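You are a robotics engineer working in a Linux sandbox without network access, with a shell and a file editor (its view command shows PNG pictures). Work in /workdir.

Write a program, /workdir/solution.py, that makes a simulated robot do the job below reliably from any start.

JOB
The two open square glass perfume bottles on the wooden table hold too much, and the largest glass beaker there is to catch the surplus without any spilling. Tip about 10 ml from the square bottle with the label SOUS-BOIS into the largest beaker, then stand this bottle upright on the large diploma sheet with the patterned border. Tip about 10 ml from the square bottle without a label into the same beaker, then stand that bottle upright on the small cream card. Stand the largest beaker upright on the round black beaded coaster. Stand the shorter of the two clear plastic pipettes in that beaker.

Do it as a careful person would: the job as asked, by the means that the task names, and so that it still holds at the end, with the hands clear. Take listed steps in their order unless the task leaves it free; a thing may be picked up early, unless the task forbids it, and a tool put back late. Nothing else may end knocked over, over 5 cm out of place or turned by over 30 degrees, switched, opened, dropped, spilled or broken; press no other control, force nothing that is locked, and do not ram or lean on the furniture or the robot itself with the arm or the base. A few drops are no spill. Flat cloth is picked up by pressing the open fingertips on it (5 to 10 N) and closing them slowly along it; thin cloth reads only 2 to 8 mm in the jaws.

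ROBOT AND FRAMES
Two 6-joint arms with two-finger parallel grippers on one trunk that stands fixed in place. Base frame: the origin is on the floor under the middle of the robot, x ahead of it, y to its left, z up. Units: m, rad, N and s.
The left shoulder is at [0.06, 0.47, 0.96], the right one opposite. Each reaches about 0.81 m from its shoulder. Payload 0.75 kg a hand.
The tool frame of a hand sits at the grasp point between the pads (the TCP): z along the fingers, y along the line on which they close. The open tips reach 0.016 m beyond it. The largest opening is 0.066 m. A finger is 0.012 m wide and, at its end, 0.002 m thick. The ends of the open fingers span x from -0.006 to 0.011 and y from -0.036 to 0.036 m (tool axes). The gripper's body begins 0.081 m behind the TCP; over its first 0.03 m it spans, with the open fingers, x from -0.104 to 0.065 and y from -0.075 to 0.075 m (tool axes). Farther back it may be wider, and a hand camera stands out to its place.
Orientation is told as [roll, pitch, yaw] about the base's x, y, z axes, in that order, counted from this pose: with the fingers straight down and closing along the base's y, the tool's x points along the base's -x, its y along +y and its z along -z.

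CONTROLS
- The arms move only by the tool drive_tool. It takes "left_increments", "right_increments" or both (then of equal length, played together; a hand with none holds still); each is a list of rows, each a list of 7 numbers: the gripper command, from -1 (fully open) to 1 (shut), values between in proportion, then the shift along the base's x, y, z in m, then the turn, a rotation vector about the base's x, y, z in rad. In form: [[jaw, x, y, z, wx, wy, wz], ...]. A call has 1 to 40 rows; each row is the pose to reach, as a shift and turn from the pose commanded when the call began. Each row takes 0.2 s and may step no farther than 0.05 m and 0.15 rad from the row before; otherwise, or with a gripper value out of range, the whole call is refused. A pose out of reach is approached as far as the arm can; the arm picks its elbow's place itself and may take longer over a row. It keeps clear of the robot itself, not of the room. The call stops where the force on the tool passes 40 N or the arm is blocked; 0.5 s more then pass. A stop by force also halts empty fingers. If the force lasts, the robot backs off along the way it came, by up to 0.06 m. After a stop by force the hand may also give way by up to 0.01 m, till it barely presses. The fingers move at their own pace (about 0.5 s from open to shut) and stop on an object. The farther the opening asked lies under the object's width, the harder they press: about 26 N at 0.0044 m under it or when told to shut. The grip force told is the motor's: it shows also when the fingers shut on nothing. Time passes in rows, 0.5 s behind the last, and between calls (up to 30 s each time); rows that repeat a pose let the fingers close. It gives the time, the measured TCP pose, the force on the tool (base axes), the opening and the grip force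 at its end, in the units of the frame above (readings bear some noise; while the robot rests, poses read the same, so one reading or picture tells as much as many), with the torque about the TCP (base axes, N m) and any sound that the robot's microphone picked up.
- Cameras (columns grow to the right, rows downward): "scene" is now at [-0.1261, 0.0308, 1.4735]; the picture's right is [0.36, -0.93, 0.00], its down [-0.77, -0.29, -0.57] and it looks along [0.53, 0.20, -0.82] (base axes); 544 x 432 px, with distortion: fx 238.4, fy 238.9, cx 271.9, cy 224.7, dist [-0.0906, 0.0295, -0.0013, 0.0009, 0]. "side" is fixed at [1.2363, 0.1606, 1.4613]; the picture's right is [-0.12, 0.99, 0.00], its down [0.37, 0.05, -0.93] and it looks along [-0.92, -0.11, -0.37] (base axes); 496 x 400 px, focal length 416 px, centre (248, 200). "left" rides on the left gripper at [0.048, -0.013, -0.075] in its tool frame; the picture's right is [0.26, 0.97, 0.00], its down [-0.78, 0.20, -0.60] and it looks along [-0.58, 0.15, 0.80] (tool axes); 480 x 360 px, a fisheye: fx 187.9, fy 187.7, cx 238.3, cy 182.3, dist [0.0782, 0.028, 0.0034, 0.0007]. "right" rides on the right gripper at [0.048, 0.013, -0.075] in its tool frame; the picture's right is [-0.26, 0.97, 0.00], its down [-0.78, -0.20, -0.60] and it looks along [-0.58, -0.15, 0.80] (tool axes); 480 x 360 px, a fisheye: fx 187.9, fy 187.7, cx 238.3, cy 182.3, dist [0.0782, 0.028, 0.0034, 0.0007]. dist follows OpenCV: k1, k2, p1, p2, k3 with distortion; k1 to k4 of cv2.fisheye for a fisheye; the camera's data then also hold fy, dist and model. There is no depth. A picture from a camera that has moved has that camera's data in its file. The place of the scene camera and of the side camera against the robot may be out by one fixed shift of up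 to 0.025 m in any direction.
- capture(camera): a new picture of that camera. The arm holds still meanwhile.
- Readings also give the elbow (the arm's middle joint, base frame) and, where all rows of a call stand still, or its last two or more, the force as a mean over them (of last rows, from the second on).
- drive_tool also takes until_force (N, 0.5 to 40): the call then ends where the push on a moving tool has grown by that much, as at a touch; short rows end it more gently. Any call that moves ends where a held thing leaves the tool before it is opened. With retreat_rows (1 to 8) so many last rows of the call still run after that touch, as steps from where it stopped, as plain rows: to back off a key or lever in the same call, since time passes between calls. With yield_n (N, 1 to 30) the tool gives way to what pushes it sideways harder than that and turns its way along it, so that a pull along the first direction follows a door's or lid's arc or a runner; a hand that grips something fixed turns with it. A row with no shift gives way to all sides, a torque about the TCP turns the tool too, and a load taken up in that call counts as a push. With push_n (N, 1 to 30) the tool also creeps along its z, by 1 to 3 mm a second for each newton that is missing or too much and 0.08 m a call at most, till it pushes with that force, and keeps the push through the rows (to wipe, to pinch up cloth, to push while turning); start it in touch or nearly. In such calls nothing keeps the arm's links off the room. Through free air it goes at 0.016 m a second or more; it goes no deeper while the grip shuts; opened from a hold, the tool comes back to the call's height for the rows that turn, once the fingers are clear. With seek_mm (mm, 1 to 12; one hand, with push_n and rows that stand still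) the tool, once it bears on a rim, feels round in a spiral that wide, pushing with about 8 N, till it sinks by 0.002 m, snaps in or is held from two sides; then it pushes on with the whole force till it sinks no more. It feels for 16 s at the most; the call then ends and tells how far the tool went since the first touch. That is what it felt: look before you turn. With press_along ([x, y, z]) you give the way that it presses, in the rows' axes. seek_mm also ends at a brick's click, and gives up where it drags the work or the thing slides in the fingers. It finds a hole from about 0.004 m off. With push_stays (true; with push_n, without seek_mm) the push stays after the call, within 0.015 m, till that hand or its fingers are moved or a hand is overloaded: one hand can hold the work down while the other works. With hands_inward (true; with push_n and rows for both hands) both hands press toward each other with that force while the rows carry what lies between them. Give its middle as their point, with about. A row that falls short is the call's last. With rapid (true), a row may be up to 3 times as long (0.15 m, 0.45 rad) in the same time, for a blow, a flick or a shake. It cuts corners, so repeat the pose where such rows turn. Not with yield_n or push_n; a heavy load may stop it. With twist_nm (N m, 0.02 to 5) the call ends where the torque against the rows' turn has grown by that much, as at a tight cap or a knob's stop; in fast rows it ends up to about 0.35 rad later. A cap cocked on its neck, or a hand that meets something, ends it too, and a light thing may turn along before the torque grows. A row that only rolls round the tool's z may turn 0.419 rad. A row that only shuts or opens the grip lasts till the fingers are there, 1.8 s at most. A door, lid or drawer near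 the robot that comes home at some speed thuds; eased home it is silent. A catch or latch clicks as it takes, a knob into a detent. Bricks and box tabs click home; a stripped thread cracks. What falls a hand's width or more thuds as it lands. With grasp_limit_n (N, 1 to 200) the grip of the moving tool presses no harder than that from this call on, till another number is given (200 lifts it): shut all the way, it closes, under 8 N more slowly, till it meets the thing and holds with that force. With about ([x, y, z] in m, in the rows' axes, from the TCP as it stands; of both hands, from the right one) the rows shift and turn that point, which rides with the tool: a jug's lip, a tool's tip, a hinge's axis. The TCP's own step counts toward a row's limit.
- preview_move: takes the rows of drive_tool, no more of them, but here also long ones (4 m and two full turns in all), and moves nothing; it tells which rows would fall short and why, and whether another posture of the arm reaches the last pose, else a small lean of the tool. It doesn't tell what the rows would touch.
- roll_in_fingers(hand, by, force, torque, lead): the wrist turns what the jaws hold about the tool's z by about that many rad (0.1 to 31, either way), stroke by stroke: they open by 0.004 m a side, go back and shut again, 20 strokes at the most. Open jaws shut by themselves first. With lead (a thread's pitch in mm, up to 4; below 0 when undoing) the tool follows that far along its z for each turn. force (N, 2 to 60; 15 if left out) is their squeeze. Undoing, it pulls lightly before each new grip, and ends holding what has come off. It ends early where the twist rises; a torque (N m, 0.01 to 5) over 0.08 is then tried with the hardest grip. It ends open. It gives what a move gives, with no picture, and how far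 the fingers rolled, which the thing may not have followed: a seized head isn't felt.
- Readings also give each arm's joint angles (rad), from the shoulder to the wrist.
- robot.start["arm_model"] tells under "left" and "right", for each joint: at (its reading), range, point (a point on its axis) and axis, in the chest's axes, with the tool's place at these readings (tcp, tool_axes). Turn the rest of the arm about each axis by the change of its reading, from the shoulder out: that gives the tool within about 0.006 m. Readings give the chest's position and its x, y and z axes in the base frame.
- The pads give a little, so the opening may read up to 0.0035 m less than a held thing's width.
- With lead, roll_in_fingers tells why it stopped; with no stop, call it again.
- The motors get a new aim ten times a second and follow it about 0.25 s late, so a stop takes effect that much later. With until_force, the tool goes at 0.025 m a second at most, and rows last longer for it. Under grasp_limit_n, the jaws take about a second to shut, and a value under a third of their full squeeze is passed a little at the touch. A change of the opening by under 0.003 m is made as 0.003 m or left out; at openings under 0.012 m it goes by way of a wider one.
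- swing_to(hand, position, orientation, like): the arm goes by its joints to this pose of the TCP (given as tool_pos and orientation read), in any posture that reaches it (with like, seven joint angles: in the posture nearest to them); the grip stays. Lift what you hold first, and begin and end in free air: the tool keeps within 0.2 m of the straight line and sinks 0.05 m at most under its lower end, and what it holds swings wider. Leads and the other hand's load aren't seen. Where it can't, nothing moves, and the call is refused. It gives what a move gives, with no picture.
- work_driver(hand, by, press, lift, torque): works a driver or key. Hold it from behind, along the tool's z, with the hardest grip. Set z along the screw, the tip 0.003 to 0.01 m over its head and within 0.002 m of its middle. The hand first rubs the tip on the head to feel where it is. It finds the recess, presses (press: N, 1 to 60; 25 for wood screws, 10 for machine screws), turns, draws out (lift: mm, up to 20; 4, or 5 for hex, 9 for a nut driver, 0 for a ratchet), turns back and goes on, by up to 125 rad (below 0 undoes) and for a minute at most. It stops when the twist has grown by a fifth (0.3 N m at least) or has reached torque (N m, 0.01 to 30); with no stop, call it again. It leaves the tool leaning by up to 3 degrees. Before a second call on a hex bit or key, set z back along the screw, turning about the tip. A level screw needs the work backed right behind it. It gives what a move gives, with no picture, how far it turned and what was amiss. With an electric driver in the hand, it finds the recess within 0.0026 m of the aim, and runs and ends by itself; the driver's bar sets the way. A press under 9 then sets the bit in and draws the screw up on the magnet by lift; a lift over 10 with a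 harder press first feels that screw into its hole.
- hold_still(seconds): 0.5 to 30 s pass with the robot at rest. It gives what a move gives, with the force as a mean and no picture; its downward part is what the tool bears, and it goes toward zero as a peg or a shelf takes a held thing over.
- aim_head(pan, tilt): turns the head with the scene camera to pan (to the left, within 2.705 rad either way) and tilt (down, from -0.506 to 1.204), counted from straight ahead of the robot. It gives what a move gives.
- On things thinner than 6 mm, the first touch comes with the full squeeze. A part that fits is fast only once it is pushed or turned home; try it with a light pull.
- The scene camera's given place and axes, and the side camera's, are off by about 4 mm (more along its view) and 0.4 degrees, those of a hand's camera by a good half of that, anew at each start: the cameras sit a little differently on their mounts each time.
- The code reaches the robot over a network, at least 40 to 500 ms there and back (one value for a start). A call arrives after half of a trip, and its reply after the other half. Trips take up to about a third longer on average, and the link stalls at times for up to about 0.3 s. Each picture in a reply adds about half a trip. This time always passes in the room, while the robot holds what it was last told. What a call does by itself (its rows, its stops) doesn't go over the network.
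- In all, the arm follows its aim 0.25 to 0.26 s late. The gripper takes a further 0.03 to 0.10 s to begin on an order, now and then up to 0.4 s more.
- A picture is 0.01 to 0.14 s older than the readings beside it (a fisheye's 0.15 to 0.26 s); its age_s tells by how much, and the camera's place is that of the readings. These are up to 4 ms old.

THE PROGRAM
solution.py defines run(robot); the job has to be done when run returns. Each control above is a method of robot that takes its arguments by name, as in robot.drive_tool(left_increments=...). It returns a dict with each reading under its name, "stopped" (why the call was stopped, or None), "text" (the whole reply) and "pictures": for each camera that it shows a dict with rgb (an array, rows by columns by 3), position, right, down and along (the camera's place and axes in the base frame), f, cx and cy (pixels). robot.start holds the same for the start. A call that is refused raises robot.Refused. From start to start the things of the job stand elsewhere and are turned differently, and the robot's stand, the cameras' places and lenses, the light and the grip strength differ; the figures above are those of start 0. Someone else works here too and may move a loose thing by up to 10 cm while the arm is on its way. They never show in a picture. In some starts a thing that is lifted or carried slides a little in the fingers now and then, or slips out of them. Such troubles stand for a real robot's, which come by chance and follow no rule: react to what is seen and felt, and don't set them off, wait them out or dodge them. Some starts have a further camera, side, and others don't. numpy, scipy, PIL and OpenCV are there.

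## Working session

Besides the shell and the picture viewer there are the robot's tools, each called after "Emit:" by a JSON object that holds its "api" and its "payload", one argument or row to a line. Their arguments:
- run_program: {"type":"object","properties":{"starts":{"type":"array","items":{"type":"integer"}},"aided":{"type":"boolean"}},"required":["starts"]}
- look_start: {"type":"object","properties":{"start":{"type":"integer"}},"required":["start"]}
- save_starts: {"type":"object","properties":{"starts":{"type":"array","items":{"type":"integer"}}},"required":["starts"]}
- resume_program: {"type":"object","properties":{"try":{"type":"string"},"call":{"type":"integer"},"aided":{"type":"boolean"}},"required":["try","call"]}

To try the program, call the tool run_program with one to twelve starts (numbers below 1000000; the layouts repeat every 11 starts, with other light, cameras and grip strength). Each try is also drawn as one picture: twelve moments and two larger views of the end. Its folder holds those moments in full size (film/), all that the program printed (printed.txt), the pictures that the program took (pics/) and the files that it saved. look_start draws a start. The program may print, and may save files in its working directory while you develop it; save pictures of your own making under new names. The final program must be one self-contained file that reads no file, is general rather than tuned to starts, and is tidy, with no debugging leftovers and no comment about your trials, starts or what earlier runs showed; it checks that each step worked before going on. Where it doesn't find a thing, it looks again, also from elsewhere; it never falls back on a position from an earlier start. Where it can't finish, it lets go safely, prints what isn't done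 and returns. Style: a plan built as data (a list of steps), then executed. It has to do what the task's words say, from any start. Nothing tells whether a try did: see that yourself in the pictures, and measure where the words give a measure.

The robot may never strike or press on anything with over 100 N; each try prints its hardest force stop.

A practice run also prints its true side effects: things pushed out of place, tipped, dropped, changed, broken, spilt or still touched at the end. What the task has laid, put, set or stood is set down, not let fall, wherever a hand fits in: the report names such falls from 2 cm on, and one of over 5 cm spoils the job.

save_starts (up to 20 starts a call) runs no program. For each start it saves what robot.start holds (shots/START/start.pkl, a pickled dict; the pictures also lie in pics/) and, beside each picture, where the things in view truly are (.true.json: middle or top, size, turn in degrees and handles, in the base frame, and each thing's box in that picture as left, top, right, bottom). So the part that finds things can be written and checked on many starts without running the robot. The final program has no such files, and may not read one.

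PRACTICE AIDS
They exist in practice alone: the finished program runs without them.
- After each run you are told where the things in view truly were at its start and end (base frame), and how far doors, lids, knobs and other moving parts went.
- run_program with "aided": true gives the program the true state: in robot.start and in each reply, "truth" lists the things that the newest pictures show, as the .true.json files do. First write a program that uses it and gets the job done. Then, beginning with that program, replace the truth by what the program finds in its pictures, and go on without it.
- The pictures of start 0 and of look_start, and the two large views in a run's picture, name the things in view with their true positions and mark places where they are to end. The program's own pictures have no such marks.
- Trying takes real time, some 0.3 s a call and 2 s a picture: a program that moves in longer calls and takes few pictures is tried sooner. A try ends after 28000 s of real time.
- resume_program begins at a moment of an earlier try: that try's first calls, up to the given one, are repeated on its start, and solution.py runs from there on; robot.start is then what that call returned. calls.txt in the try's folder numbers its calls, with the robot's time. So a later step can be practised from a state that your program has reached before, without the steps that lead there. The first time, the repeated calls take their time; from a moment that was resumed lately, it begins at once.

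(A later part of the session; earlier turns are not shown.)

```bash
cd /workdir/src; cat p40_things.py p42_held.py
```

```text
# ---------------------------------------------------------------- finding things

def rounded_box(length, width, radius):
    turn = np.linspace(0, 2 * np.pi, 72, endpoint=False) + np.pi / 72
    return (np.sign(np.cos(turn)) * (length / 2 - radius) + 1j * np.sign(np.sin(turn)) * (width / 2 - radius)
            + radius * np.exp(1j * turn))


def spouted_rim(radius, spout):
    turn = np.linspace(-np.pi, np.pi, 72, endpoint=False)
    return (radius + spout * np.exp(-(turn / 0.3) ** 2)) * np.exp(1j * turn)


def dropper(length, bulb_length, bulb, stem):
    """The outline of a pipette whose tip points along x."""
    along = np.array([0, 0.005, bulb_length - 0.006, bulb_length + 0.004, 0.72 * length, length]) - length / 2
    side = along - 0.5j * np.array([0.4 * bulb, bulb, bulb, stem, stem, 0.003])
    return np.r_[side, side[::-1].conj()]


@dataclass(frozen=True, eq=False)
class Shape:
    """A kind of thing: its outline from above, the height at which that shows, and its looks.

    Outlines are polygons of complex numbers. A dark or pale thing stands out from the wood,
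    glass only shows lines. The outline repeats itself after a turn by period. A fit under least
    isn't believed. What is stood on or in the thing rests at the height floor.
    """
    outline: np.ndarray
    level: float
    height: float
    looks: str
    period: float
    least: float
    floor: float = 0.001

    def edge(self, count=72):
        """Evenly spaced points of the outline and their outward normals."""
        closed = np.r_[self.outline, self.outline[:1]]
        length = np.r_[0, np.cumsum(np.abs(np.diff(closed)))]
        points = np.interp(np.linspace(0, length[-1], 2 * count + 1), length, closed)
        tangent = np.diff(points[::2])
        return points[1::2], -1j * tangent / np.abs(tangent)

    def block(self):
        """Half the length, half the width and the corners' radius of a prism that holds the thing."""
        half = np.abs(self.outline.real).max() + 0.001, np.abs(self.outline.imag).max() + 0.001
        reach = np.abs(self.outline).max() + 0.001
        return *half, min(min(half), (np.hypot(*half) - reach) / (np.sqrt(2) - 1))

    def body(self):
        """Points on the thing's surface, in its own frame."""
        ring = self.edge(16)[0] * 1.03
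        return np.array([[p.real, p.imag, z] for z in np.linspace(0, self.level + 0.003, 4) for p in ring]
                        + [[0, 0, self.height]])


BOTTLE = Shape(rounded_box(0.056, 0.033, 0.005), 0.054, 0.071, "glass", np.pi, 0.24)
BEAKER = Shape(spouted_rim(0.0357, 0.004), 0.095, 0.095, "glass", 2 * np.pi, 0.22, 0.003)
COASTER = Shape(rounded_box(0.125, 0.125, 0.0625), 0.011, 0.021, "dark", 0.01, 0.45, 0.007)
DIPLOMA = Shape(rounded_box(0.205, 0.147, 0.001), 0.001, 0.001, "pale", np.pi, 0.5)
CARD = Shape(rounded_box(0.09, 0.055, 0.001), 0.001, 0.001, "pale", np.pi, 0.5)
SHORT_PIPETTE = Shape(dropper(0.156, 0.043, 0.014, 0.009), 0.005, 0.013, "pale", 2 * np.pi, 0.42)
LONG_PIPETTE = Shape(dropper(0.299, 0.055, 0.02, 0.011), 0.007, 0.02, "pale", 2 * np.pi, 0.42)


def edge_field(views, grid, step, looks):
    """The mean edge direction, as a complex number, that the views show on a level grid."""
    total, weights = 0, 0
    for view in views:
        pixels, footprint = view.project(grid), view.footprint(grid, float(grid[0, 0, 2]))
        image = blur(view.pale if looks == "pale" else view.light, max(0.6, 0.4 * step / footprint.min()))
        slope = np.gradient(sample(image, pixels, cv2.INTER_CUBIC))
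        grain = np.maximum(footprint, step)
        edge = (slope[0] + 1j * slope[1]) * grain / step
        edge = edge / np.hypot(np.abs(edge), 0.035)
        weight = sample(view.free, pixels, cv2.INTER_NEAREST) / np.maximum(grain * 1000, 1) ** 2
        total = total + weight * {"dark": edge, "pale": -edge, "glass": edge ** 2}[looks]
        weights = weights + weight
    mean = np.complex64(total / (weights + 0.01))
    return blur(np.dstack([mean.real, mean.imag]), max(0.7, 0.0008 / step))


def match_outline(shape, views, low, high, z, step, turns, strict=0.4):
    """Over a grid of places from low to high: how well the shape fits at best, and at which turn.

    The weakest sixth of the outline gets the weight strict, so that a stray line or corner fits badly.
    """
    points, normals = shape.edge()
    margin = int(np.abs(points).max() / step) + 2
    grid = level_grid(low - margin * step, high + margin * step, z + shape.level, step)
    real, imaginary = cv2.split(edge_field(views, grid, step, shape.looks))
    places = grid[margin:-margin, margin:-margin]
    rows, columns = places.shape[:2]
    best, best_turn = np.full((rows, columns), -1.0), np.zeros((rows, columns))
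    for turn in turns:
        spin, parts = np.exp(1j * turn), np.zeros((6, rows, columns), np.float32)
        wanted = (normals * spin) ** (2 if shape.looks == "glass" else 1) * 6 / len(points)
        for n, (point, normal) in enumerate(zip(points * spin / step + margin * (1 + 1j), wanted.tolist())):
            i, j = round(point.real), round(point.imag)
            parts[6 * n // len(points)] += (normal.real * real[i:i + rows, j:j + columns]
                                            + normal.imag * imaginary[i:i + rows, j:j + columns])
        fit = (1 - strict) * parts.mean(0) + strict * parts.min(0)
        best_turn[fit > best] = turn
        best = np.maximum(best, fit)
    return places[..., :2].astype(float), best, best_turn


def detect(shape, views, low, high, z, count=1):
    """The places of the shape between low and high, best first, as pairs of fit and pose."""
    size = np.abs(shape.outline).max()
    places, fits, turns = match_outline(shape, views, low, high, z, 0.002, np.arange(0, shape.period, 0.004 / size))
    found = []
    for _ in range(count):
        at = np.unravel_index(fits.argmax(), fits.shape)
        fits[np.linalg.norm(places - places[at], axis=-1) < size] = -1
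        found.append(refine(shape, views, standing(places[at], z, turns[at])))
    return sorted(found, key=lambda entry: -entry[0])


def refine(shape, views, pose, reach=0.003, strict=0.4):
    spread = np.linspace(-1, 1, 11) * 1.5 * reach / np.abs(shape.outline).max()
    places, fits, turns = match_outline(shape, views, pose.p[:2] - reach, pose.p[:2] + reach, pose.p[2], 0.0005,
                                        bearing(pose.R[:, 0]) + spread, strict)
    at = np.unravel_index(fits.argmax(), fits.shape)
    return fits[at], standing(places[at], pose.p[2], turns[at])


def presence(shape, views, pose):
    """The fit at this pose of as much of the outline as the views show, and that share of it."""
    edge = shape.edge()[0]
    points = pose.apply(np.c_[edge.real, edge.imag, np.full(len(edge), shape.level)])
    share = np.max([sample(view.free, view.project(points), cv2.INTER_NEAREST) for view in views], 0).mean()
    return refine(shape, views, pose, strict=0)[0] / max(share, 0.1), share


def standing(place, z, turn):
    return Pose(np.array([place[0], place[1], z]), about_z(turn))


def guess_coaster(head):
    """The coaster's pose, at the height that suits its size in the head's picture, or None."""
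    low, high, guesses = np.array([0.1, -0.9]), np.array([0.9, 0.9]), []
    for z in np.arange(0.5, head.pose.p[2] - 0.3, 0.0125):
        places, fits, _ = match_outline(COASTER, [head], low, high, z, 0.005, [0])
        guesses.append(refine(COASTER, [head], standing(places.reshape(-1, 2)[fits.argmax()], z, 0)))
    fit, pose = max(guesses, key=lambda guess: guess[0])
    return pose if fit > COASTER.least else None


@dataclass(frozen=True, eq=False)
class Grip:
    """How a kind of thing is taken.

    holds pairs each tool pose in the thing's frame with how well it is liked. The fingers come in
    from back with this opening, press with this force and must then read a gap within width. The
    thing is carried at most at this tilt.
    """
    holds: list
    back: float
    opening: float
    force: float
    width: tuple
    tilt: float


def body_holds():
    """Grips on a bottle's broad faces, with the fingers pointing along its x."""
    return [(Pose(0.038 * UP, hand_axes(0, pitch)), -0.6 * abs(pitch - 0.85))
            for pitch in np.radians(np.arange(35, 71, 5))]


def wall_holds():
    """Pinches on the beaker's wall, away from the spout."""
    return [(Pose(0.0345 * heading(side) + 0.081 * UP, hand_axes(side + way, pitch)), 0.6 * (pitch - np.pi / 2))
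            for side in np.radians(np.arange(60, 301, 20)) for way in (-np.pi / 2, np.pi / 2)
            for pitch in np.radians((90, 80, 70, 60))]


def bulb_holds():
    return [(Pose(np.array([-0.057, 0, 0.001 + 0.016 * np.sin(pitch) + 0.006 * abs(np.cos(pitch))]),
                  hand_axes(end, pitch)), -0.3 * abs(pitch - 1.2))
            for end in (0, np.pi) for pitch in np.radians(np.arange(45, 136, 10))]


GRIPS = {BOTTLE: Grip(body_holds(), 0.065, 0.052, 200, (0.029, 0.038), 1.05),
         BEAKER: Grip(wall_holds(), 0.055, 0.036, 200, (0.0008, 0.012), 0.45),
         SHORT_PIPETTE: Grip(bulb_holds(), 0.055, 0.04, 12, (0.003, 0.016), np.pi)}


@dataclass(eq=False)
class Thing:
    """A thing of the job. Its pose lies in the middle of its foot, where it stands or last stood.

    filled is how many ml it held before anything was poured from it.
    """
    name: str
    shape: Shape
    pose: Pose = None
    filled: float = None

    @property
    def grip(self):
        return GRIPS[self.shape]

    @property
    def upright(self):
        return self.pose.R[2, 2] > 0.95

    def block(self):
        """The place, turn, half sizes, corner radius and top of an upright prism that holds the thing."""
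        points = self.pose.apply(self.shape.body())
        if self.upright:
            return *self.pose.p[:2], bearing(self.pose.R[:, 0]), *self.shape.block(), points[:, 2].max()
        radius = np.linalg.norm((points - self.pose.p)[:, :2], axis=1).max()
        return *self.pose.p[:2], 0, radius, radius, radius, points[:, 2].max()

    def inset(self, points):
        """How far these points lie inside the thing's footprint."""
        local = np.abs(self.pose.inverse().apply(points))
        length, width, corner = self.shape.block()
        x, y = local[..., 0] - length + corner, local[..., 1] - width + corner
        return corner - np.where((x > 0) & (y > 0), np.hypot(x, y), np.maximum(x, y))


def label_likeness(view, bottle, side):
    """How like three lines of print on a label the view shows this broad face of a bottle."""
    step = 0.0005
    up, along = np.mgrid[-0.0135:0.0136:step, -0.021:0.0211:step]
    face = bottle.apply(np.stack([along, np.full_like(up, side * 0.0172), 0.029 + up], -1))
    ink = sum(shade * (np.abs(up - middle) < height / 2) * (np.abs(along) < length / 2) for middle, height, length, shade
              in ((0.0078, 0.002, 0.019, 0.5), (0.0006, 0.0035, 0.027, 1), (-0.0066, 0.002, 0.022, 1)))
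    shown = blur(sample(view.light, view.project(face), cv2.INTER_CUBIC), 1.2)
    return cv2.matchTemplate(shown, -blur(np.float32(ink), 1.7)[7:-7, 10:-10], cv2.TM_CCOEFF_NORMED).max()


# ---------------------------------------------------------------- reading a held bottle

def squircle(length, width, power, z, turns=np.linspace(0, 2 * np.pi, 64, endpoint=False)):
    """A level ring with these half axes: an ellipse at the power 2, the squarer the higher that is."""
    c, s = np.cos(turns), np.sin(turns)
    radius = (np.abs(c / length) ** power + np.abs(s / width) ** power) ** (-1 / power)
    return np.c_[radius * c, radius * s, np.full(len(turns), z)]


def silhouette(cloud, eye, count):
    """Evenly spaced points of a convex body's outline as the eye sees it."""
    local = eye.inverse().apply(cloud)
    loop = cloud[cv2.convexHull(np.float32(local[:, :2] / local[:, 2:]), returnPoints=False).ravel()]
    loop = np.r_[loop, loop[:1]]
    length = np.r_[0, np.cumsum(np.linalg.norm(np.diff(unit(loop - eye.p), axis=0), axis=1))]
    return np.transpose([np.interp(np.linspace(0, length[-1], count, endpoint=False), length, axis) for axis in loop.T])


def climb(score, spread):
    """The best score near zero and where it is, by a shrinking cloud of samples."""
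    random = np.random.default_rng(0)
    cloud = random.normal(size=(200, len(spread))) * spread
    for _ in range(7):
        best = cloud[np.argsort(-score(cloud))[:25]]
        cloud = best.mean(0) + random.normal(size=(200, 25)) @ (best - best.mean(0)) / 4.5
    return score(cloud[:1])[0], best.mean(0)


class HeldBottle:
    """A bottle in several pictures of the hand that holds it: how it lies in the fingers, and what is in it."""
    FLOOR, CAVITY = 0.0095, np.array([0.054, 0.029, 0.0445])
    MIDDLE = 0.035 * UP
    BODY = np.concatenate([squircle(0.0285 - inset, 0.0172 - inset, 7, z)
                           for inset, z in ((0.0007, 0), (0, 0.0007), (0, 0.0546), (0.001, 0.0556))]
                          + [squircle(0.009, 0.009, 2, 0.0588)])
    COLLAR = np.concatenate([squircle(0.0096, 0.0096, 2, z) for z in (0.0669, 0.071)])
    CREASES = [squircle(0.0285 - inset, 0.0172 - inset, 7, z, np.pi + np.linspace(-0.43, 0.43, count))
               for inset, z, count in ((0.0005, FLOOR, 24), (0.001, 0.0537, 20), (0, 0.0552, 10))]

    def __init__(self, views, lens):
        self.views, self.lens, edges = views, lens, []
        for view in views:
            down, right = np.gradient(blur(view.channels, 0.8), axis=(0, 1))
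            edge = np.mean((right + 1j * down) ** 2, -1)
            edges.append(np.dstack([edge.real, edge.imag]) / (np.abs(edge)[..., None] + 0.03 ** 2))
        self.edges = np.float32(np.mean(edges, 0))

    def moved(self, hold, step):
        """The hold after the bottle has shifted and turned about its middle by this step."""
        return Pose(-self.MIDDLE, np.eye(3)).inverse() @ small_pose(step).inverse() @ hold.shifted(-self.MIDDLE)

    def scorer(self, hold, softness):
        """A function that tells for many steps from this hold how well the bottle's lines fit the edges."""
        eye, pixels, edges = hold @ self.lens, self.views[0].pixels, blur(self.edges, softness)
        lines = [silhouette(self.BODY, eye, 110), silhouette(self.COLLAR, eye, 44), *self.CREASES]
        along = np.concatenate([np.gradient(pixels(eye.inverse().apply(line)) @ [1, 1j]) for line in lines])
        wanted, points = -(along / np.abs(along)) ** 2, np.concatenate(lines) - self.MIDDLE

        def score(steps):
            places = points @ Rotation.from_rotvec(-steps[:, 3:]).as_matrix() + self.MIDDLE + steps[:, None, :3]
            shown = sample(edges, pixels(np.float32(eye.inverse().apply(places))))
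            return np.mean(shown[..., 0] * wanted.real + shown[..., 1] * wanted.imag, 1)
        return score

    def polish(self, hold, spread, stiffness):
        score = self.scorer(hold, 0.8)
        fit, step = climb(lambda steps: score(steps) - (steps / spread) ** 2 @ stiffness, spread)
        return fit, self.moved(hold, step)

    def hold(self, believed):
        """The hold that the pictures show: near the believed one, unless the bottle has clearly slid."""
        fit, hold = self.polish(believed, np.array([1.2, 1, 0.7, 8, 5, 12]) / 1000, np.full(6, 0.004))
        steps = np.array([[x / 1000, 0, z / 1000, 0, pitch, 0] for x in np.arange(-12, 12.1, 1.5)
                          for z in range(-15, 6) for pitch in np.radians(np.arange(-10, 11, 2))])
        fits, options = self.scorer(hold, 1.5)(steps), [(fit + 0.08, hold)]
        for _ in range(5):
            step = steps[fits.argmax()]
            fits[np.linalg.norm((steps - step) / [0.004, 1, 0.003, 1, 0.08, 1], axis=1) < 1] = -1
            options.append(self.polish(self.moved(hold, step), np.array([1.5, 0.5, 1, 5, 25, 8]) / 1000,
                                       np.array([0, 1, 0, 1, 0, 1]) * 0.002))
        return max(options, key=lambda option: option[0])

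    def shore(self, view, hold):
        """Where along the tilted bottle's floor the liquid begins: there it turns darker and greener."""
        along, across = np.mgrid[-0.026:0.016:0.0002, -0.008:0.0081:0.0005]
        points = np.stack([along, across, np.full_like(along, self.FLOOR)], -1)
        shown = sample(view.channels, view.pixels((hold @ self.lens).inverse().apply(points)), cv2.INTER_CUBIC)
        green, dark = (np.mean(shown @ weights, 1) for weights in ([-0.6, 1, -0.4], [-0.3, -0.5, -0.2]))
        wide, sharp = gaussian_filter1d(green, 8, order=1), gaussian_filter1d(dark + 3 * green, 2.5, order=1)
        return along[np.argmax(np.maximum(wide, 0) ** 2 * sharp), 0]

    def millilitres(self, view, hold):
        axes = (view.pose @ (hold @ self.lens).inverse()).R
        length, width, height = self.CAVITY
        depths = length / 2 - 0.001 - self.shore(view, hold) + np.linspace(0, height, 50) * axes[2, 2] / axes[2, 0]
        return 1e6 * width * height * np.clip(depths, 0, length).mean()
```

```bash
cd /workdir/src; cat p45_hull.py p50_hand.py
```

```text
# ---------------------------------------------------------------- room to move

def finger_corners(opening, side):
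    """The corners of one finger in the tool frame."""
    return np.array([[x, side * (opening / 2 + out), z]
                     for z, half, thick in ((0.018, 0.008, 0.003), (-0.048, 0.034, 0.031), (-0.1, 0.034, 0.031))
                     for x in (-half, half) for out in (-0.002, thick)])


FINGER_BALLS = np.array([[0, 0.001, 0.01, 0.007], [0, 0.005, -0.008, 0.012], [-0.011, 0.01, -0.03, 0.012],
                         [0.011, 0.01, -0.03, 0.012], [-0.018, 0.014, -0.055, 0.016], [0.018, 0.014, -0.055, 0.016]])
PALM_BALLS = np.array([[0, y, -0.09, 0.028] for y in np.linspace(-0.055, 0.055, 5)]
                      + [[0.05, y, -0.083, 0.018] for y in (-0.013, 0.013)]
                      + [[-0.09, 0, -0.12, 0.04], [0, 0, -0.13, 0.045], [0, 0, -0.19, 0.05]])
CRUISE = 0.115


class Space:
    """The room that a hand has with this opening and load, and the postures and paths within it.

    Where it is touching things, those don't count, and fingers and load may reach the table.
    """

    def __init__(self, table, hand, opening, load=None, hold=None, touching=()):
        self.arm, self.table, self.hold = hand.arm, table, hold
        self.tilt = load.grip.tilt if load else None
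        finger = FINGER_BALLS + [0, opening / 2, 0, 0]
        carried = hold.inverse().apply(load.shape.body()) if load else np.zeros((0, 3))
        balls = np.r_[PALM_BALLS, finger, finger * [1, -1, 1, 1], np.pad(carried, ((0, 0), (0, 1)))]
        self.centres, self.radii = balls[:, :3], np.r_[[0.04] * 4, balls[:, 3]]
        self.floor = np.full(len(self.radii), table.z + 0.01)
        self.floor[4 + len(PALM_BALLS):] = table.z - 0.025 * bool(touching)
        blocks = [thing.block() for thing in table.things.values()
                  if thing.pose and thing is not load and thing not in touching]
        blocks += [(*other.arm.forward(other.home).p[:2], 0, 0.12, 0.12, 0.12, 2.0)
                   for other in table.hands if other is not hand]
        x, y, turn, self.length, self.width, self.corner, self.top = np.transpose(blocks)[..., None]
        self.place, self.spin = x + 1j * y, np.exp(-1j * turn)

    def balls(self, q):
        """The centres of the balls that make up forearm, hand and load."""
        elbow, tool = self.arm.chain(q)
        forearm = np.linspace(elbow, tool.backed(self.arm.tool).p, 4, endpoint=False)
        return np.r_[forearm, tool.apply(self.centres)]

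    def margin(self, q):
        """The least distance from forearm, hand and load to anything."""
        x, y, z = self.balls(q).T
        local = (x + 1j * y - self.place) * self.spin
        aside = np.hypot(np.maximum(np.abs(local.real) - self.length + self.corner, 0),
                         np.maximum(np.abs(local.imag) - self.width + self.corner, 0)) - self.corner
        above = z - self.top
        gaps = np.where((aside > 0) & (above > 0), np.hypot(aside, above), np.maximum(aside, above)).min(0)
        own_base = np.hypot(x - self.arm.shoulder[0], y - self.arm.shoulder[1]) - 0.07
        gaps[4:] = np.minimum(gaps, np.minimum(own_base, x - self.arm.shoulder[0]))[4:]
        return (np.minimum(np.minimum(gaps, z - self.floor), self.table.fence - x) - self.radii).min()

    def height(self, pose):
        """How high above the table the lowest part of hand and load is."""
        return (pose.apply(self.centres)[:, 2] - self.radii[4:]).min() - self.table.z

    def level(self, pose):
        """Whether the load is upright enough to be carried."""
        return not self.tilt or (pose.R @ self.hold.R.T)[2, 2] >= np.cos(self.tilt)

    def ease(self, poses):
        """From 0 to 1, how roomy the tightest of these tool poses is; below 0 if one is impossible."""
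        postures = []
        for pose in poses:
            postures.append(self.arm.inverse(pose))
            if postures[-1] is None or self.arm.comfort(postures[-1]) < 0.04:
                return -1
        if len(postures) > 1 and np.abs(np.diff(postures, axis=0)).max() > 1.2:
            return -1
        return min(1, *(min((self.arm.comfort(q) - 0.04) / 0.2, (self.margin(q) - 0.003) / 0.015) for q in postures))

    def stopovers(self, q, other):
        """Postures above this one and nearer to the shoulder, also turned toward the other."""
        pose = self.arm.forward(q)
        out = heading(bearing(pose.p - self.arm.shoulder))
        poses = [pose.shifted(lift * UP - back * out) for lift in (0.04, 0.08, 0.13) for back in (0, 0.07)]
        pitch = np.arctan2(-pose.R[2, 2], -pose.R[2, 0])
        for reach, share in itertools.product((0.25, 0.36), (0, 0.33, 0.66)):
            between = q + share * (other - q)
            azimuth = bearing(self.arm.forward(between).R[:, 1]) - np.pi / 2
            for slope in pitch, np.clip(pitch, 1.0, 1.5):
                place = self.arm.shoulder + reach * heading(between[0])
                pose = Pose(place, hand_axes(azimuth, slope)).backed(-self.arm.tool)
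                poses.append(pose.shifted((CRUISE + 0.025 - self.height(pose)) * UP))
        return [q for q in map(self.arm.inverse, poses) if q is not None and self.arm.comfort(q) > 0.04]

    def route(self, start, goal, cruise):
        """A short chain of postures to the goal that, away from its ends, keeps at the height cruise."""
        nodes = [start, goal] + self.stopovers(start, goal) + self.stopovers(goal, start)
        ends = np.array([self.arm.forward(q).p for q in (start, goal)])
        near = np.minimum(0.03, [self.margin(start) - 0.003, self.margin(goal) - 0.003])

        def free(q):
            pose = self.arm.forward(q)
            away = np.linalg.norm((ends - pose.p)[:, :2], axis=1)
            return (self.margin(q) >= min(0.03, *(near + 0.15 * away)) and self.level(pose)
                    and (away.min() < 0.08 or self.height(pose) >= cruise))

        def passable(a, b):
            return all(map(free, np.linspace(a, b, int(np.abs(b - a).max() / 0.05) + 2)[1:]))

        def cost(a, b):
            return np.linalg.norm((nodes[a] - nodes[b]) * [1, 1, 1, 0.4, 0.4, 0.3]) + 0.1

        queue, reached = [(0, 0, [0])], set()
        while queue:
            _, spent, chain = heapq.heappop(queue)
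            last = chain[-1]
            if last in reached or last and not passable(nodes[chain[-2]], nodes[last]):
                continue
            if last == 1:
                return [nodes[n] for n in chain[1:]]
            reached.add(last)
            for n in set(range(len(nodes))) - reached:
                heapq.heappush(queue, (spent + cost(last, n) + cost(n, 1), spent + cost(last, n), chain + [n]))
        return None


# ---------------------------------------------------------------- moving a hand

class Trouble(Exception):
    """A step didn't work out."""


class Hand:
    """One arm and its gripper. Commands lead the soft joints by their sag and their friction."""
    FRICTION = np.array([0.0015, 0.012, 0.006, 0.001, 0.002, 0.001])
    WIDEST = 0.066

    def __init__(self, robot, side):
        self.robot, self.side, self.arm = robot, side, Kinematics(robot.start, side)
        self.read(robot.start)
        self.aim = self.home = self.readings
        self.sag, self.way = np.zeros(6), np.zeros(6)
        self.opening, self.load, self.hold = self.WIDEST, None, None

    def read(self, reply):
        self.readings = self.arm.inverse(told_pose(reply, self.side))
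        self.gap = reply[self.side + "_finger_gap"]

    @property
    def joints(self):
        return self.readings + self.arm.offsets

    @property
    def pose(self):
        return self.arm.forward(self.joints)

    def posture(self, pose):
        posture = self.arm.inverse(pose)
        if posture is None:
            raise Trouble(f"a pose is beyond the {self.side} arm's reach")
        return posture

    def rows_between(self, a, b):
        """The number of the longest rows allowed that lead from one posture to another."""
        step = self.arm.forward(b).offset_from(self.arm.forward(a))
        return max(np.linalg.norm(step[:3]) / 0.047, np.linalg.norm(step[3:]) / 0.14)

    def send(self, aims, **options):
        rows = [self.aim]
        for aim in aims:
            rows += list(np.linspace(rows[-1], aim, int(self.rows_between(rows[-1], aim)) + 2)[1:])
        jaw = 1 - 2 * self.opening / self.WIDEST
        for first in range(1, len(rows), 40):
            origin, part = self.arm.forward(self.aim), rows[first:first + 40]
            increments = [[jaw, *map(float, self.arm.forward(q).offset_from(origin))] for q in part]
            reply = self.robot.drive_tool(**{self.side + "_increments": increments}, **options)
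            self.read(reply)
            self.aim = part[-1]
            if reply["stopped"]:
                self.aim, self.sag, self.way = self.readings, np.zeros(6), np.zeros(6)
                raise Trouble(f"the {self.side} arm stopped: {reply['stopped']}")
            if self.load and not self.feels(self.load):
                raise Trouble(f"the {self.load.name} has left the fingers")

    def follow(self, postures, pace=0.6, touching=False):
        """Glide through these postures, at most at this share of the full speed."""
        postures = np.array([self.joints, *postures])
        length = np.cumsum([0] + [self.rows_between(a, b) + 1e-6 for a, b in zip(postures, postures[1:])])
        share = np.linspace(0, 1, int(1.5 * length[-1] / pace) + 3)[1:]
        way_points = np.transpose([np.interp(share ** 2 * (3 - 2 * share) * length[-1], length, joint)
                                   for joint in postures.T])
        aims = []
        for before, q in zip([postures[0], *way_points], way_points):
            self.way = np.clip(self.way + (q - before) / 0.0015, -1, 1)
            aims.append(q - self.arm.offsets - self.sag + self.FRICTION * self.way)
        self.send(aims + aims[-1:])
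        if not touching:
            self.sag = self.readings - self.aim + self.FRICTION * self.way

    def slide(self, pose, pace=0.25, touching=False):
        """Move the tool to a pose in a straight line."""
        start = self.pose
        step = pose.offset_from(start)
        self.follow([self.posture(start.nudged(step * share)) for share in np.linspace(0, 1, 9)[1:]], pace, touching)

    def settle(self, pose, tolerance=0.002, touching=False):
        """Correct what is left of the tool's error at a pose."""
        for _ in range(3):
            if np.linalg.norm(self.pose.offset_from(pose) * [1, 1, 1, 0.1, 0.1, 0.1]) > tolerance:
                self.slide(pose, touching=touching)

    def lower(self, pose):
        """Go down in short steps, to this pose and a little past it, till the load is borne."""
        lags = [0.002]
        for height in np.arange(0.015, -0.016, -0.005):
            self.slide(pose.shifted(height * UP), touching=True)
            lags.append(self.pose.p[2] - pose.p[2] - height)
            if len(lags) > 2 and lags[-1] > max(min(lags), 0) + 0.0035:
                return

    def grip(self, opening, force=200):
        self.opening = opening
        self.send([self.aim] * 6, grasp_limit_n=force)

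    def wait(self, seconds):
        self.read(self.robot.hold_still(seconds=seconds))

    def feels(self, thing):
        return thing.grip.width[0] < self.gap < thing.grip.width[1]
```

```bash
cd /workdir/src; cat p60_bench.py p70_ways.py
```

```text
# ---------------------------------------------------------------- knowing the table

class Table:
    """The table and its things, with the moving and looking that keeps this knowledge fresh.

    Things are sought within the window, and the hands stay short of the clutter behind the fence.
    top maps how far each place is from the table's edge and from things that aren't the job's.
    """

    def __init__(self, robot, things):
        self.robot, self.things = robot, {thing.name: thing for thing in things}
        self.hands = [Hand(robot, side) for side in SIDES]
        self.z = self.fence = self.window = self.top = self.grain = self.head_pose = None
        self.views = []

    def holder(self, thing):
        return next((hand for hand in self.hands if hand.load is thing), None)

    @property
    def covered(self):
        """The things that others stand on."""
        return [under for under, over in itertools.permutations(self.things.values(), 2)
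                if not self.holder(over) and under.shape.height < 0.03 < over.shape.height
                and over.pose.p[2] > under.pose.p[2] and under.inset(over.pose.p) > 0]

    def space(self, hand):
        return Space(self, hand, hand.gap, hand.load, hand.hold)

    def travel(self, hand, posture):
        space = self.space(hand)
        route = space.route(hand.joints, posture, CRUISE) or space.route(hand.joints, posture, 0)
        if route is None:
            raise Trouble(f"there is no way for the {hand.side} arm")
        corners = [hand.joints, *route]
        hand.follow([q for a, b in zip(corners, corners[1:]) for q in np.linspace(a, b, 12)[1:]],
                    0.5 if hand.load else 0.85)

    def park(self, hand):
        if np.abs(hand.readings - hand.home).max() > 0.1:
            self.travel(hand, hand.home + hand.arm.offsets)

    def go(self, hand, pose):
        """Bring the tool to a pose through free air, with the other arm out of the way."""
        for other in self.hands:
            if other is not hand:
                self.park(other)
        self.travel(hand, hand.posture(pose))

    def look(self, hand):
        view = View(self.robot.capture(camera=hand.side)["pictures"][hand.side], hand.arm)
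        tool = view.pose @ hand.arm.lens().inverse()
        for side in -1, 1:
            view.hide(tool.apply(finger_corners(hand.gap, side)))
        if hand.load:
            view.hide((tool @ hand.hold.inverse()).apply(hand.load.shape.body()[::2] * [1.1, 1.1, 1]))
        if self.grain:
            self.grain.locate(view, 3, 0.0015, 0.004)
        return view

    def look_down(self):
        """The head's picture, with what the arms cover marked as unseen."""
        view = View(self.robot.capture(camera="scene")["pictures"]["scene"])
        view.pose = self.head_pose
        for hand in self.hands:
            space = self.space(hand)
            balls = space.balls(hand.joints)
            centres = np.r_[np.linspace(hand.arm.shoulder, balls[0], 6), balls]
            for centre, radius in zip(centres, np.r_[[0.04] * 6, space.radii]):
                size = view.focal[0] * (1.2 * radius + 0.012) / np.linalg.norm(centre - view.pose.p)
                cv2.circle(view.free, view.project(centre).astype(int).tolist(), int(size), 0, -1)
        return view

    def viewpoints(self, hand, target, distances, slopes):
        """Tool poses, high over all things, from which the camera sees the target past fingers and load."""
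        space, eye, poses = self.space(hand), hand.arm.mount.p, []
        sight = unit(np.array([-0.15, 0, 1]))
        if hand.load:
            sight = unit(np.array([-0.05, 0.5 * np.sign(eye[1] - hand.hold.inverse().p[1]), 1]))
        for azimuth, slope, distance in itertools.product(AZIMUTHS, slopes, distances):
            axes = hand_axes(azimuth, slope)
            pose = Pose(target - axes @ (distance * sight + eye), axes)
            q = hand.arm.inverse(pose)
            if (q is not None and hand.arm.comfort(q) > 0.12 and space.level(pose)
                    and space.height(pose) > CRUISE and space.margin(q) > 0.03):
                poses.append(pose)
        return poses

    def tour(self, hand, targets, distances, count):
        """Pictures of the targets from postures that are as unlike each other as can be."""
        poses = [pose for target in targets
                 for pose in self.viewpoints(hand, target, distances, (1.0, 1.25, 1.5, 2.0, 2.25))]
        if not poses:
            return []
        traits = np.array([np.r_[hand.posture(pose) * [1.5, 1, 1, 0.7, 0.7, 0.5], 3 * pose.p] for pose in poses])
        chosen = [np.linalg.norm(traits - traits.mean(0), axis=1).argmin()]
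        while len(chosen) < min(count, len(poses)):
            chosen.append(np.linalg.norm(traits[:, None] - traits[chosen], axis=-1).min(1).argmax())
        views = []
        for n in sorted(chosen, key=lambda n: traits[n, 5]):
            self.go(hand, poses[n])
            views.append(self.look(hand))
        return views

    def overview(self):
        """The head's picture of the job, and the rough poses of coaster, diploma and card in it."""
        picture = self.robot.start["pictures"]["scene"]
        for pan in 0, 0.5, -0.5, None:
            head = View(picture)
            coaster = guess_coaster(head)
            if coaster:
                low, high = coaster.p[:2] - [0.25, 0.55], coaster.p[:2] + [0.3, 0.55]
                sheets = {shape: detect(shape, [head], low, high, coaster.p[2])[0] for shape in (DIPLOMA, CARD)}
                if all(fit > shape.least for shape, (fit, _) in sheets.items()):
                    return head, [coaster] + [pose for _, pose in sheets.values()]
            if pan is not None:
                self.robot.aim_head(pan=pan, tilt=0.9)
                picture = self.robot.capture(camera="scene")["pictures"]["scene"]
        raise Trouble("the job's table isn't in sight")

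    def survey(self):
        """Calibrate the arms on the table and find all things."""
        head, marks = self.overview()
        places = np.array([pose.p for pose in marks])
        low, high, z = places.min(0)[:2], places.max(0)[:2], places[0, 2]
        self.z, self.fence = z + 0.015, high[0] + 0.1
        self.window = low - [0.14, 0.28], high + [0.08, 0.2]
        targets = [np.array([0.7 * low[0] + 0.3 * high[0], y, z]) for y in np.linspace(low[1] - 0.15, high[1], 5)]
        views = [view for hand in self.hands for view in self.tour(hand, targets, [0.27], 9)]
        for shift in -0.01, 0.015, -0.04:
            grain, share = calibrate([hand.arm for hand in self.hands], head, views,
                                     self.window[0], self.window[1] + [0.12, 0], z + shift)
            if share > 0.7:
                break
        else:
            raise Trouble("the hands' pictures don't match the head's")
        self.grain, self.z, self.head_pose, self.fence = grain, grain.z, head.pose, high[0] + 0.09
        self.views = views + [head]
        missed = [thing for thing in self.things.values()
                  if not self.place(thing, self.spot(thing, self.views, *self.window))]
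        for thing in missed:
            self.find(thing)
        covered = np.any([thing.inset(grain.grid[::2, ::2]) > -0.01 for thing in self.things.values()], 0)
        top = cv2.medianBlur(np.uint8(covered | (grain.agreement > 2)), 15)
        self.top = grain.STEP * cv2.distanceTransform(np.pad(top, 1), cv2.DIST_L2, 5)[1:-1, 1:-1]

    def spot(self, thing, views, low, high):
        """The thing's pose in the views, at a place that no other thing of its looks has taken, or None."""
        rivals = [other for other in self.things.values()
                  if other is not thing and other.pose and other.shape.looks == thing.shape.looks
                  and other.shape.height > 0.005 and not self.holder(other)]
        return next((pose for fit, pose in detect(thing.shape, views, low, high, self.level_of(thing), 4)
                     if fit > thing.shape.least and all(other.inset(pose.p) < -0.006 for other in rivals)), None)

    def level_of(self, thing):
        return thing.pose.p[2] if thing.pose else self.z

    def place(self, thing, pose):
        """Note the thing's pose, if there is one, and tell whether there is."""
        if pose:
            thing.pose = pose
            self.fence = max(self.fence, pose.apply(thing.shape.body())[:, 0].max() + 0.04)
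        return bool(pose)

    def find(self, thing):
        """Look for a thing from several sides: where it last was, then all over the table."""
        low, high = self.window
        hands = [hand for hand in self.hands if hand.load] or self.hands
        if thing.pose:
            last = thing.pose.p
            hand = min(hands, key=lambda hand: np.linalg.norm(hand.arm.shoulder - last))
            views = self.tour(hand, [last], [0.28, 0.34], 4) + [self.look_down()]
            if self.place(thing, self.spot(thing, views, last[:2] - 0.12, last[:2] + 0.12)):
                return
        targets = [np.array([(low[0] + high[0]) / 2, y, self.z]) for y in np.linspace(low[1], high[1], 7)]
        views = [view for hand in hands for view in self.tour(hand, targets, [0.3], 7)] + [self.look_down()]
        if not self.place(thing, self.spot(thing, views, low, high)):
            raise Trouble(f"the {thing.name} can't be found")

    def in_place(self, thing, views, closely):
        """Whether the views let the thing be where it is believed; closely, also nowhere better round there."""
        fit, share = presence(thing.shape, views, thing.pose)
        if share > 0.2 and fit < 0.85 * thing.shape.least:
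            return False
        other = closely and self.spot(thing, views, thing.pose.p[:2] - 0.11, thing.pose.p[:2] + 0.11)
        return (not other or np.linalg.norm(other.p - thing.pose.p) < 0.005
                or presence(thing.shape, views, other)[0] < fit + 0.04)

    def verify(self, target, reach, views):
        """Make sure of the things within reach of the target point; trouble if one of them has moved."""
        missed = [(thing, thing.pose) for thing in self.things.values()
                  if thing.upright and not self.holder(thing)
                  and thing.inset(target) > -reach * (thing not in self.covered)
                  and not self.in_place(thing, views, thing.inset(target) > 0)]
        for thing, _ in missed:
            self.find(thing)
        for thing, before in missed:
            if np.linalg.norm((thing.pose.p - before.p)[:2]) > 0.005:
                raise Trouble(f"the {thing.name} isn't where it was")
        return not missed

    def inspect(self, hand, target, toward):
        """On the way toward a tool pose, look at the target point and make sure of the things round it."""
        goal = hand.posture(toward)
        poses = (self.viewpoints(hand, target, (0.19, 0.22, 0.25), (1.1, 1.3, 1.5, 1.8, 2.0))
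                 or self.viewpoints(hand, target, (0.25, 0.3, 0.35), (0.8, 0.95, 1.1, 1.3)))
        if poses:
            self.go(hand, min(poses, key=lambda pose: np.linalg.norm(hand.posture(pose) - goal)
                              + 10 * np.linalg.norm(pose.p - target)))
        views = [self.look(hand), self.look_down()]
        self.verify(target, 0.18, views)
        return views


# ---------------------------------------------------------------- ways to use a held thing

LIFT = 0.045
GAUGING, STEEPEST = np.radians([51, 56, 61]), 1.88
LIP = np.array([0.006, 0, BOTTLE.height])
TIP = np.array([0.078, 0, 0.003])


@dataclass(frozen=True)
class Use:
    """What is to be done with a held thing: paths of its poses to choose from, each with a liking."""
    paths: list
    lets_go: bool = True


def descent(pose):
    return [pose.shifted(LIFT * UP), pose]


def standing_on(thing, support):
    """Upright on the support, best in its middle and with no overhang."""
    room = np.maximum(np.array(support.shape.block()[:2]) - np.abs(thing.shape.outline).max() - 0.025, 0)
    paths = []
    for offset, turn in itertools.product({(x * room[0], y * room[1]) for x in (-1, 0, 1) for y in (-1, 0, 1)},
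                                          AZIMUTHS):
        pose = support.pose @ standing(offset, support.shape.floor, turn)
        overhang = max(0.005 - support.inset(pose.apply(thing.shape.body())).min(), 0)
        paths.append((descent(pose), -8 * np.hypot(*offset) - 50 * overhang))
    return Use(paths)


def leaning_in(beaker):
    """The pipette, tip first through the middle of the beaker's mouth, to lean toward the rim."""
    paths = []
    for azimuth, lean in itertools.product(AZIMUTHS, (-0.4, 0.4)):
        axes = about_z(azimuth) @ about_y(np.pi / 2 - lean)
        tips = (BEAKER.height + 0.02) * UP, 0.019 * np.sign(lean) * heading(azimuth) + BEAKER.floor * UP
        paths.append(([Pose(beaker.pose.p + tip - axes @ TIP, axes) for tip in tips], 0))
    return Use(paths)


def tipped(beaker, azimuth, tilt):
    """A bottle tilted over its narrow face, its lip over the beaker's middle and its body just clear."""
    axes = about_z(azimuth) @ about_y(tilt)
    below = LIP[2] * max(np.cos(tilt), 0) + (BOTTLE.block()[0] - LIP[0]) * np.sin(tilt)
    return Pose(beaker.pose.p + (BEAKER.height + 0.015 + below) * UP - axes @ LIP, axes)


def tipping_into(beaker):
    return Use([([tipped(beaker, azimuth, tilt) for tilt in np.linspace(GAUGING[0], STEEPEST, 4)], 0)
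                for azimuth in AZIMUTHS], lets_go=False)


def best_path(table, hand, thing, hold, use):
    """The score of the best path for this hold and that path, or None if there is no possible one."""
    under = [other for other in table.things.values()
             if other is thing or any(other.inset(path[-1].p) > 0 for path, _ in use.paths[:1])]
    loaded = Space(table, hand, np.mean(thing.grip.width), thing, hold, under if use.lets_go else ())
    opened = Space(table, hand, thing.grip.opening, touching=[thing])
    best = None
    for path, liking in use.paths:
        if best and best[0] >= 1 + liking:
            continue
        tools = [pose @ hold for pose in path]
        ease = loaded.ease(tools)
        if ease > 0 and use.lets_go:
            ease = min(ease, opened.ease([tools[-1], tools[-1].backed(thing.grip.back)]))
        if ease > 0 and (not best or ease + liking > best[0]):
            best = ease + liking, path
    return best


def grasps(space, thing, pose, hold):
    """The ways to take the thing at this pose with this hold: their ease, and its pose turned to suit."""
    for turn in np.arange(0, 6, thing.shape.period):
        turned = Pose(pose.p, pose.R @ about_z(turn))
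        tool = turned @ hold
        ease = space.ease([tool.backed(thing.grip.back), tool, tool.shifted(LIFT * UP)])
        if ease > 0:
            yield ease, turned


def worth(table, hand, thing, hold, uses):
    """How well a hold serves these uses in their order, up to the first that it can't."""
    total = 0
    for use in uses:
        found = best_path(table, hand, thing, hold, use)
        if not found:
            break
        total += 2 + found[0]
    return total


def bare_places(table, thing):
    """Places with the table under and round the thing, and no other thing close by."""
    radius, places = np.abs(thing.shape.outline).max(), table.grain.grid[::2, ::2].astype(float)
    free = (table.top > radius + 0.018) & (places[..., 0] + radius < table.fence - 0.05)
    for other in set(table.things.values()) - {thing}:
        free &= other.inset(places) < -radius - min(other.shape.height, 0.01)
    return places[::8, ::8][free[::8, ::8]]


def relaying(table, thing, uses):
    """Down on the bare table, where a hand can take the thing anew with a hold that serves the uses."""
    spaces = {hand: Space(table, hand, thing.grip.opening, touching=[thing]) for hand in table.hands}
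    wanted = [(worth(table, hand, thing, hold, uses), liking, spaces[hand], hold)
              for hand in table.hands for hold, liking in thing.grip.holds]
    wanted = sorted((entry for entry in wanted if entry[0] > 0 or not uses), key=lambda entry: -sum(entry[:2]))[:12]
    paths = []
    for place, turn in itertools.product(bare_places(table, thing), AZIMUTHS[::2]):
        pose = standing(place, table.z, turn)
        score = next((value + liking + ease for value, liking, space, hold in wanted
                      for ease, _ in grasps(space, thing, pose, hold)), None)
        if score:
            paths.append((descent(pose), score))
    return Use(sorted(paths, key=lambda path: -path[1]))


def pouring_ease(table, bottle, beaker):
    use = tipping_into(beaker)
    return max(worth(table, hand, bottle, hold, [use]) for hand in table.hands for hold, _ in bottle.grip.holds[1::2])


def within_reach(table, beaker, bottle):
    """The beaker down on the bare table, where the bottle can be tipped into it."""
    paths = []
    for place in bare_places(table, beaker):
        ease = pouring_ease(table, bottle, replace(beaker, pose=standing(place, table.z, 0)))
        paths += [(descent(standing(place, table.z, turn)), 3 * ease) for turn in AZIMUTHS[::2] if ease > 0]
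    return Use(paths)
```

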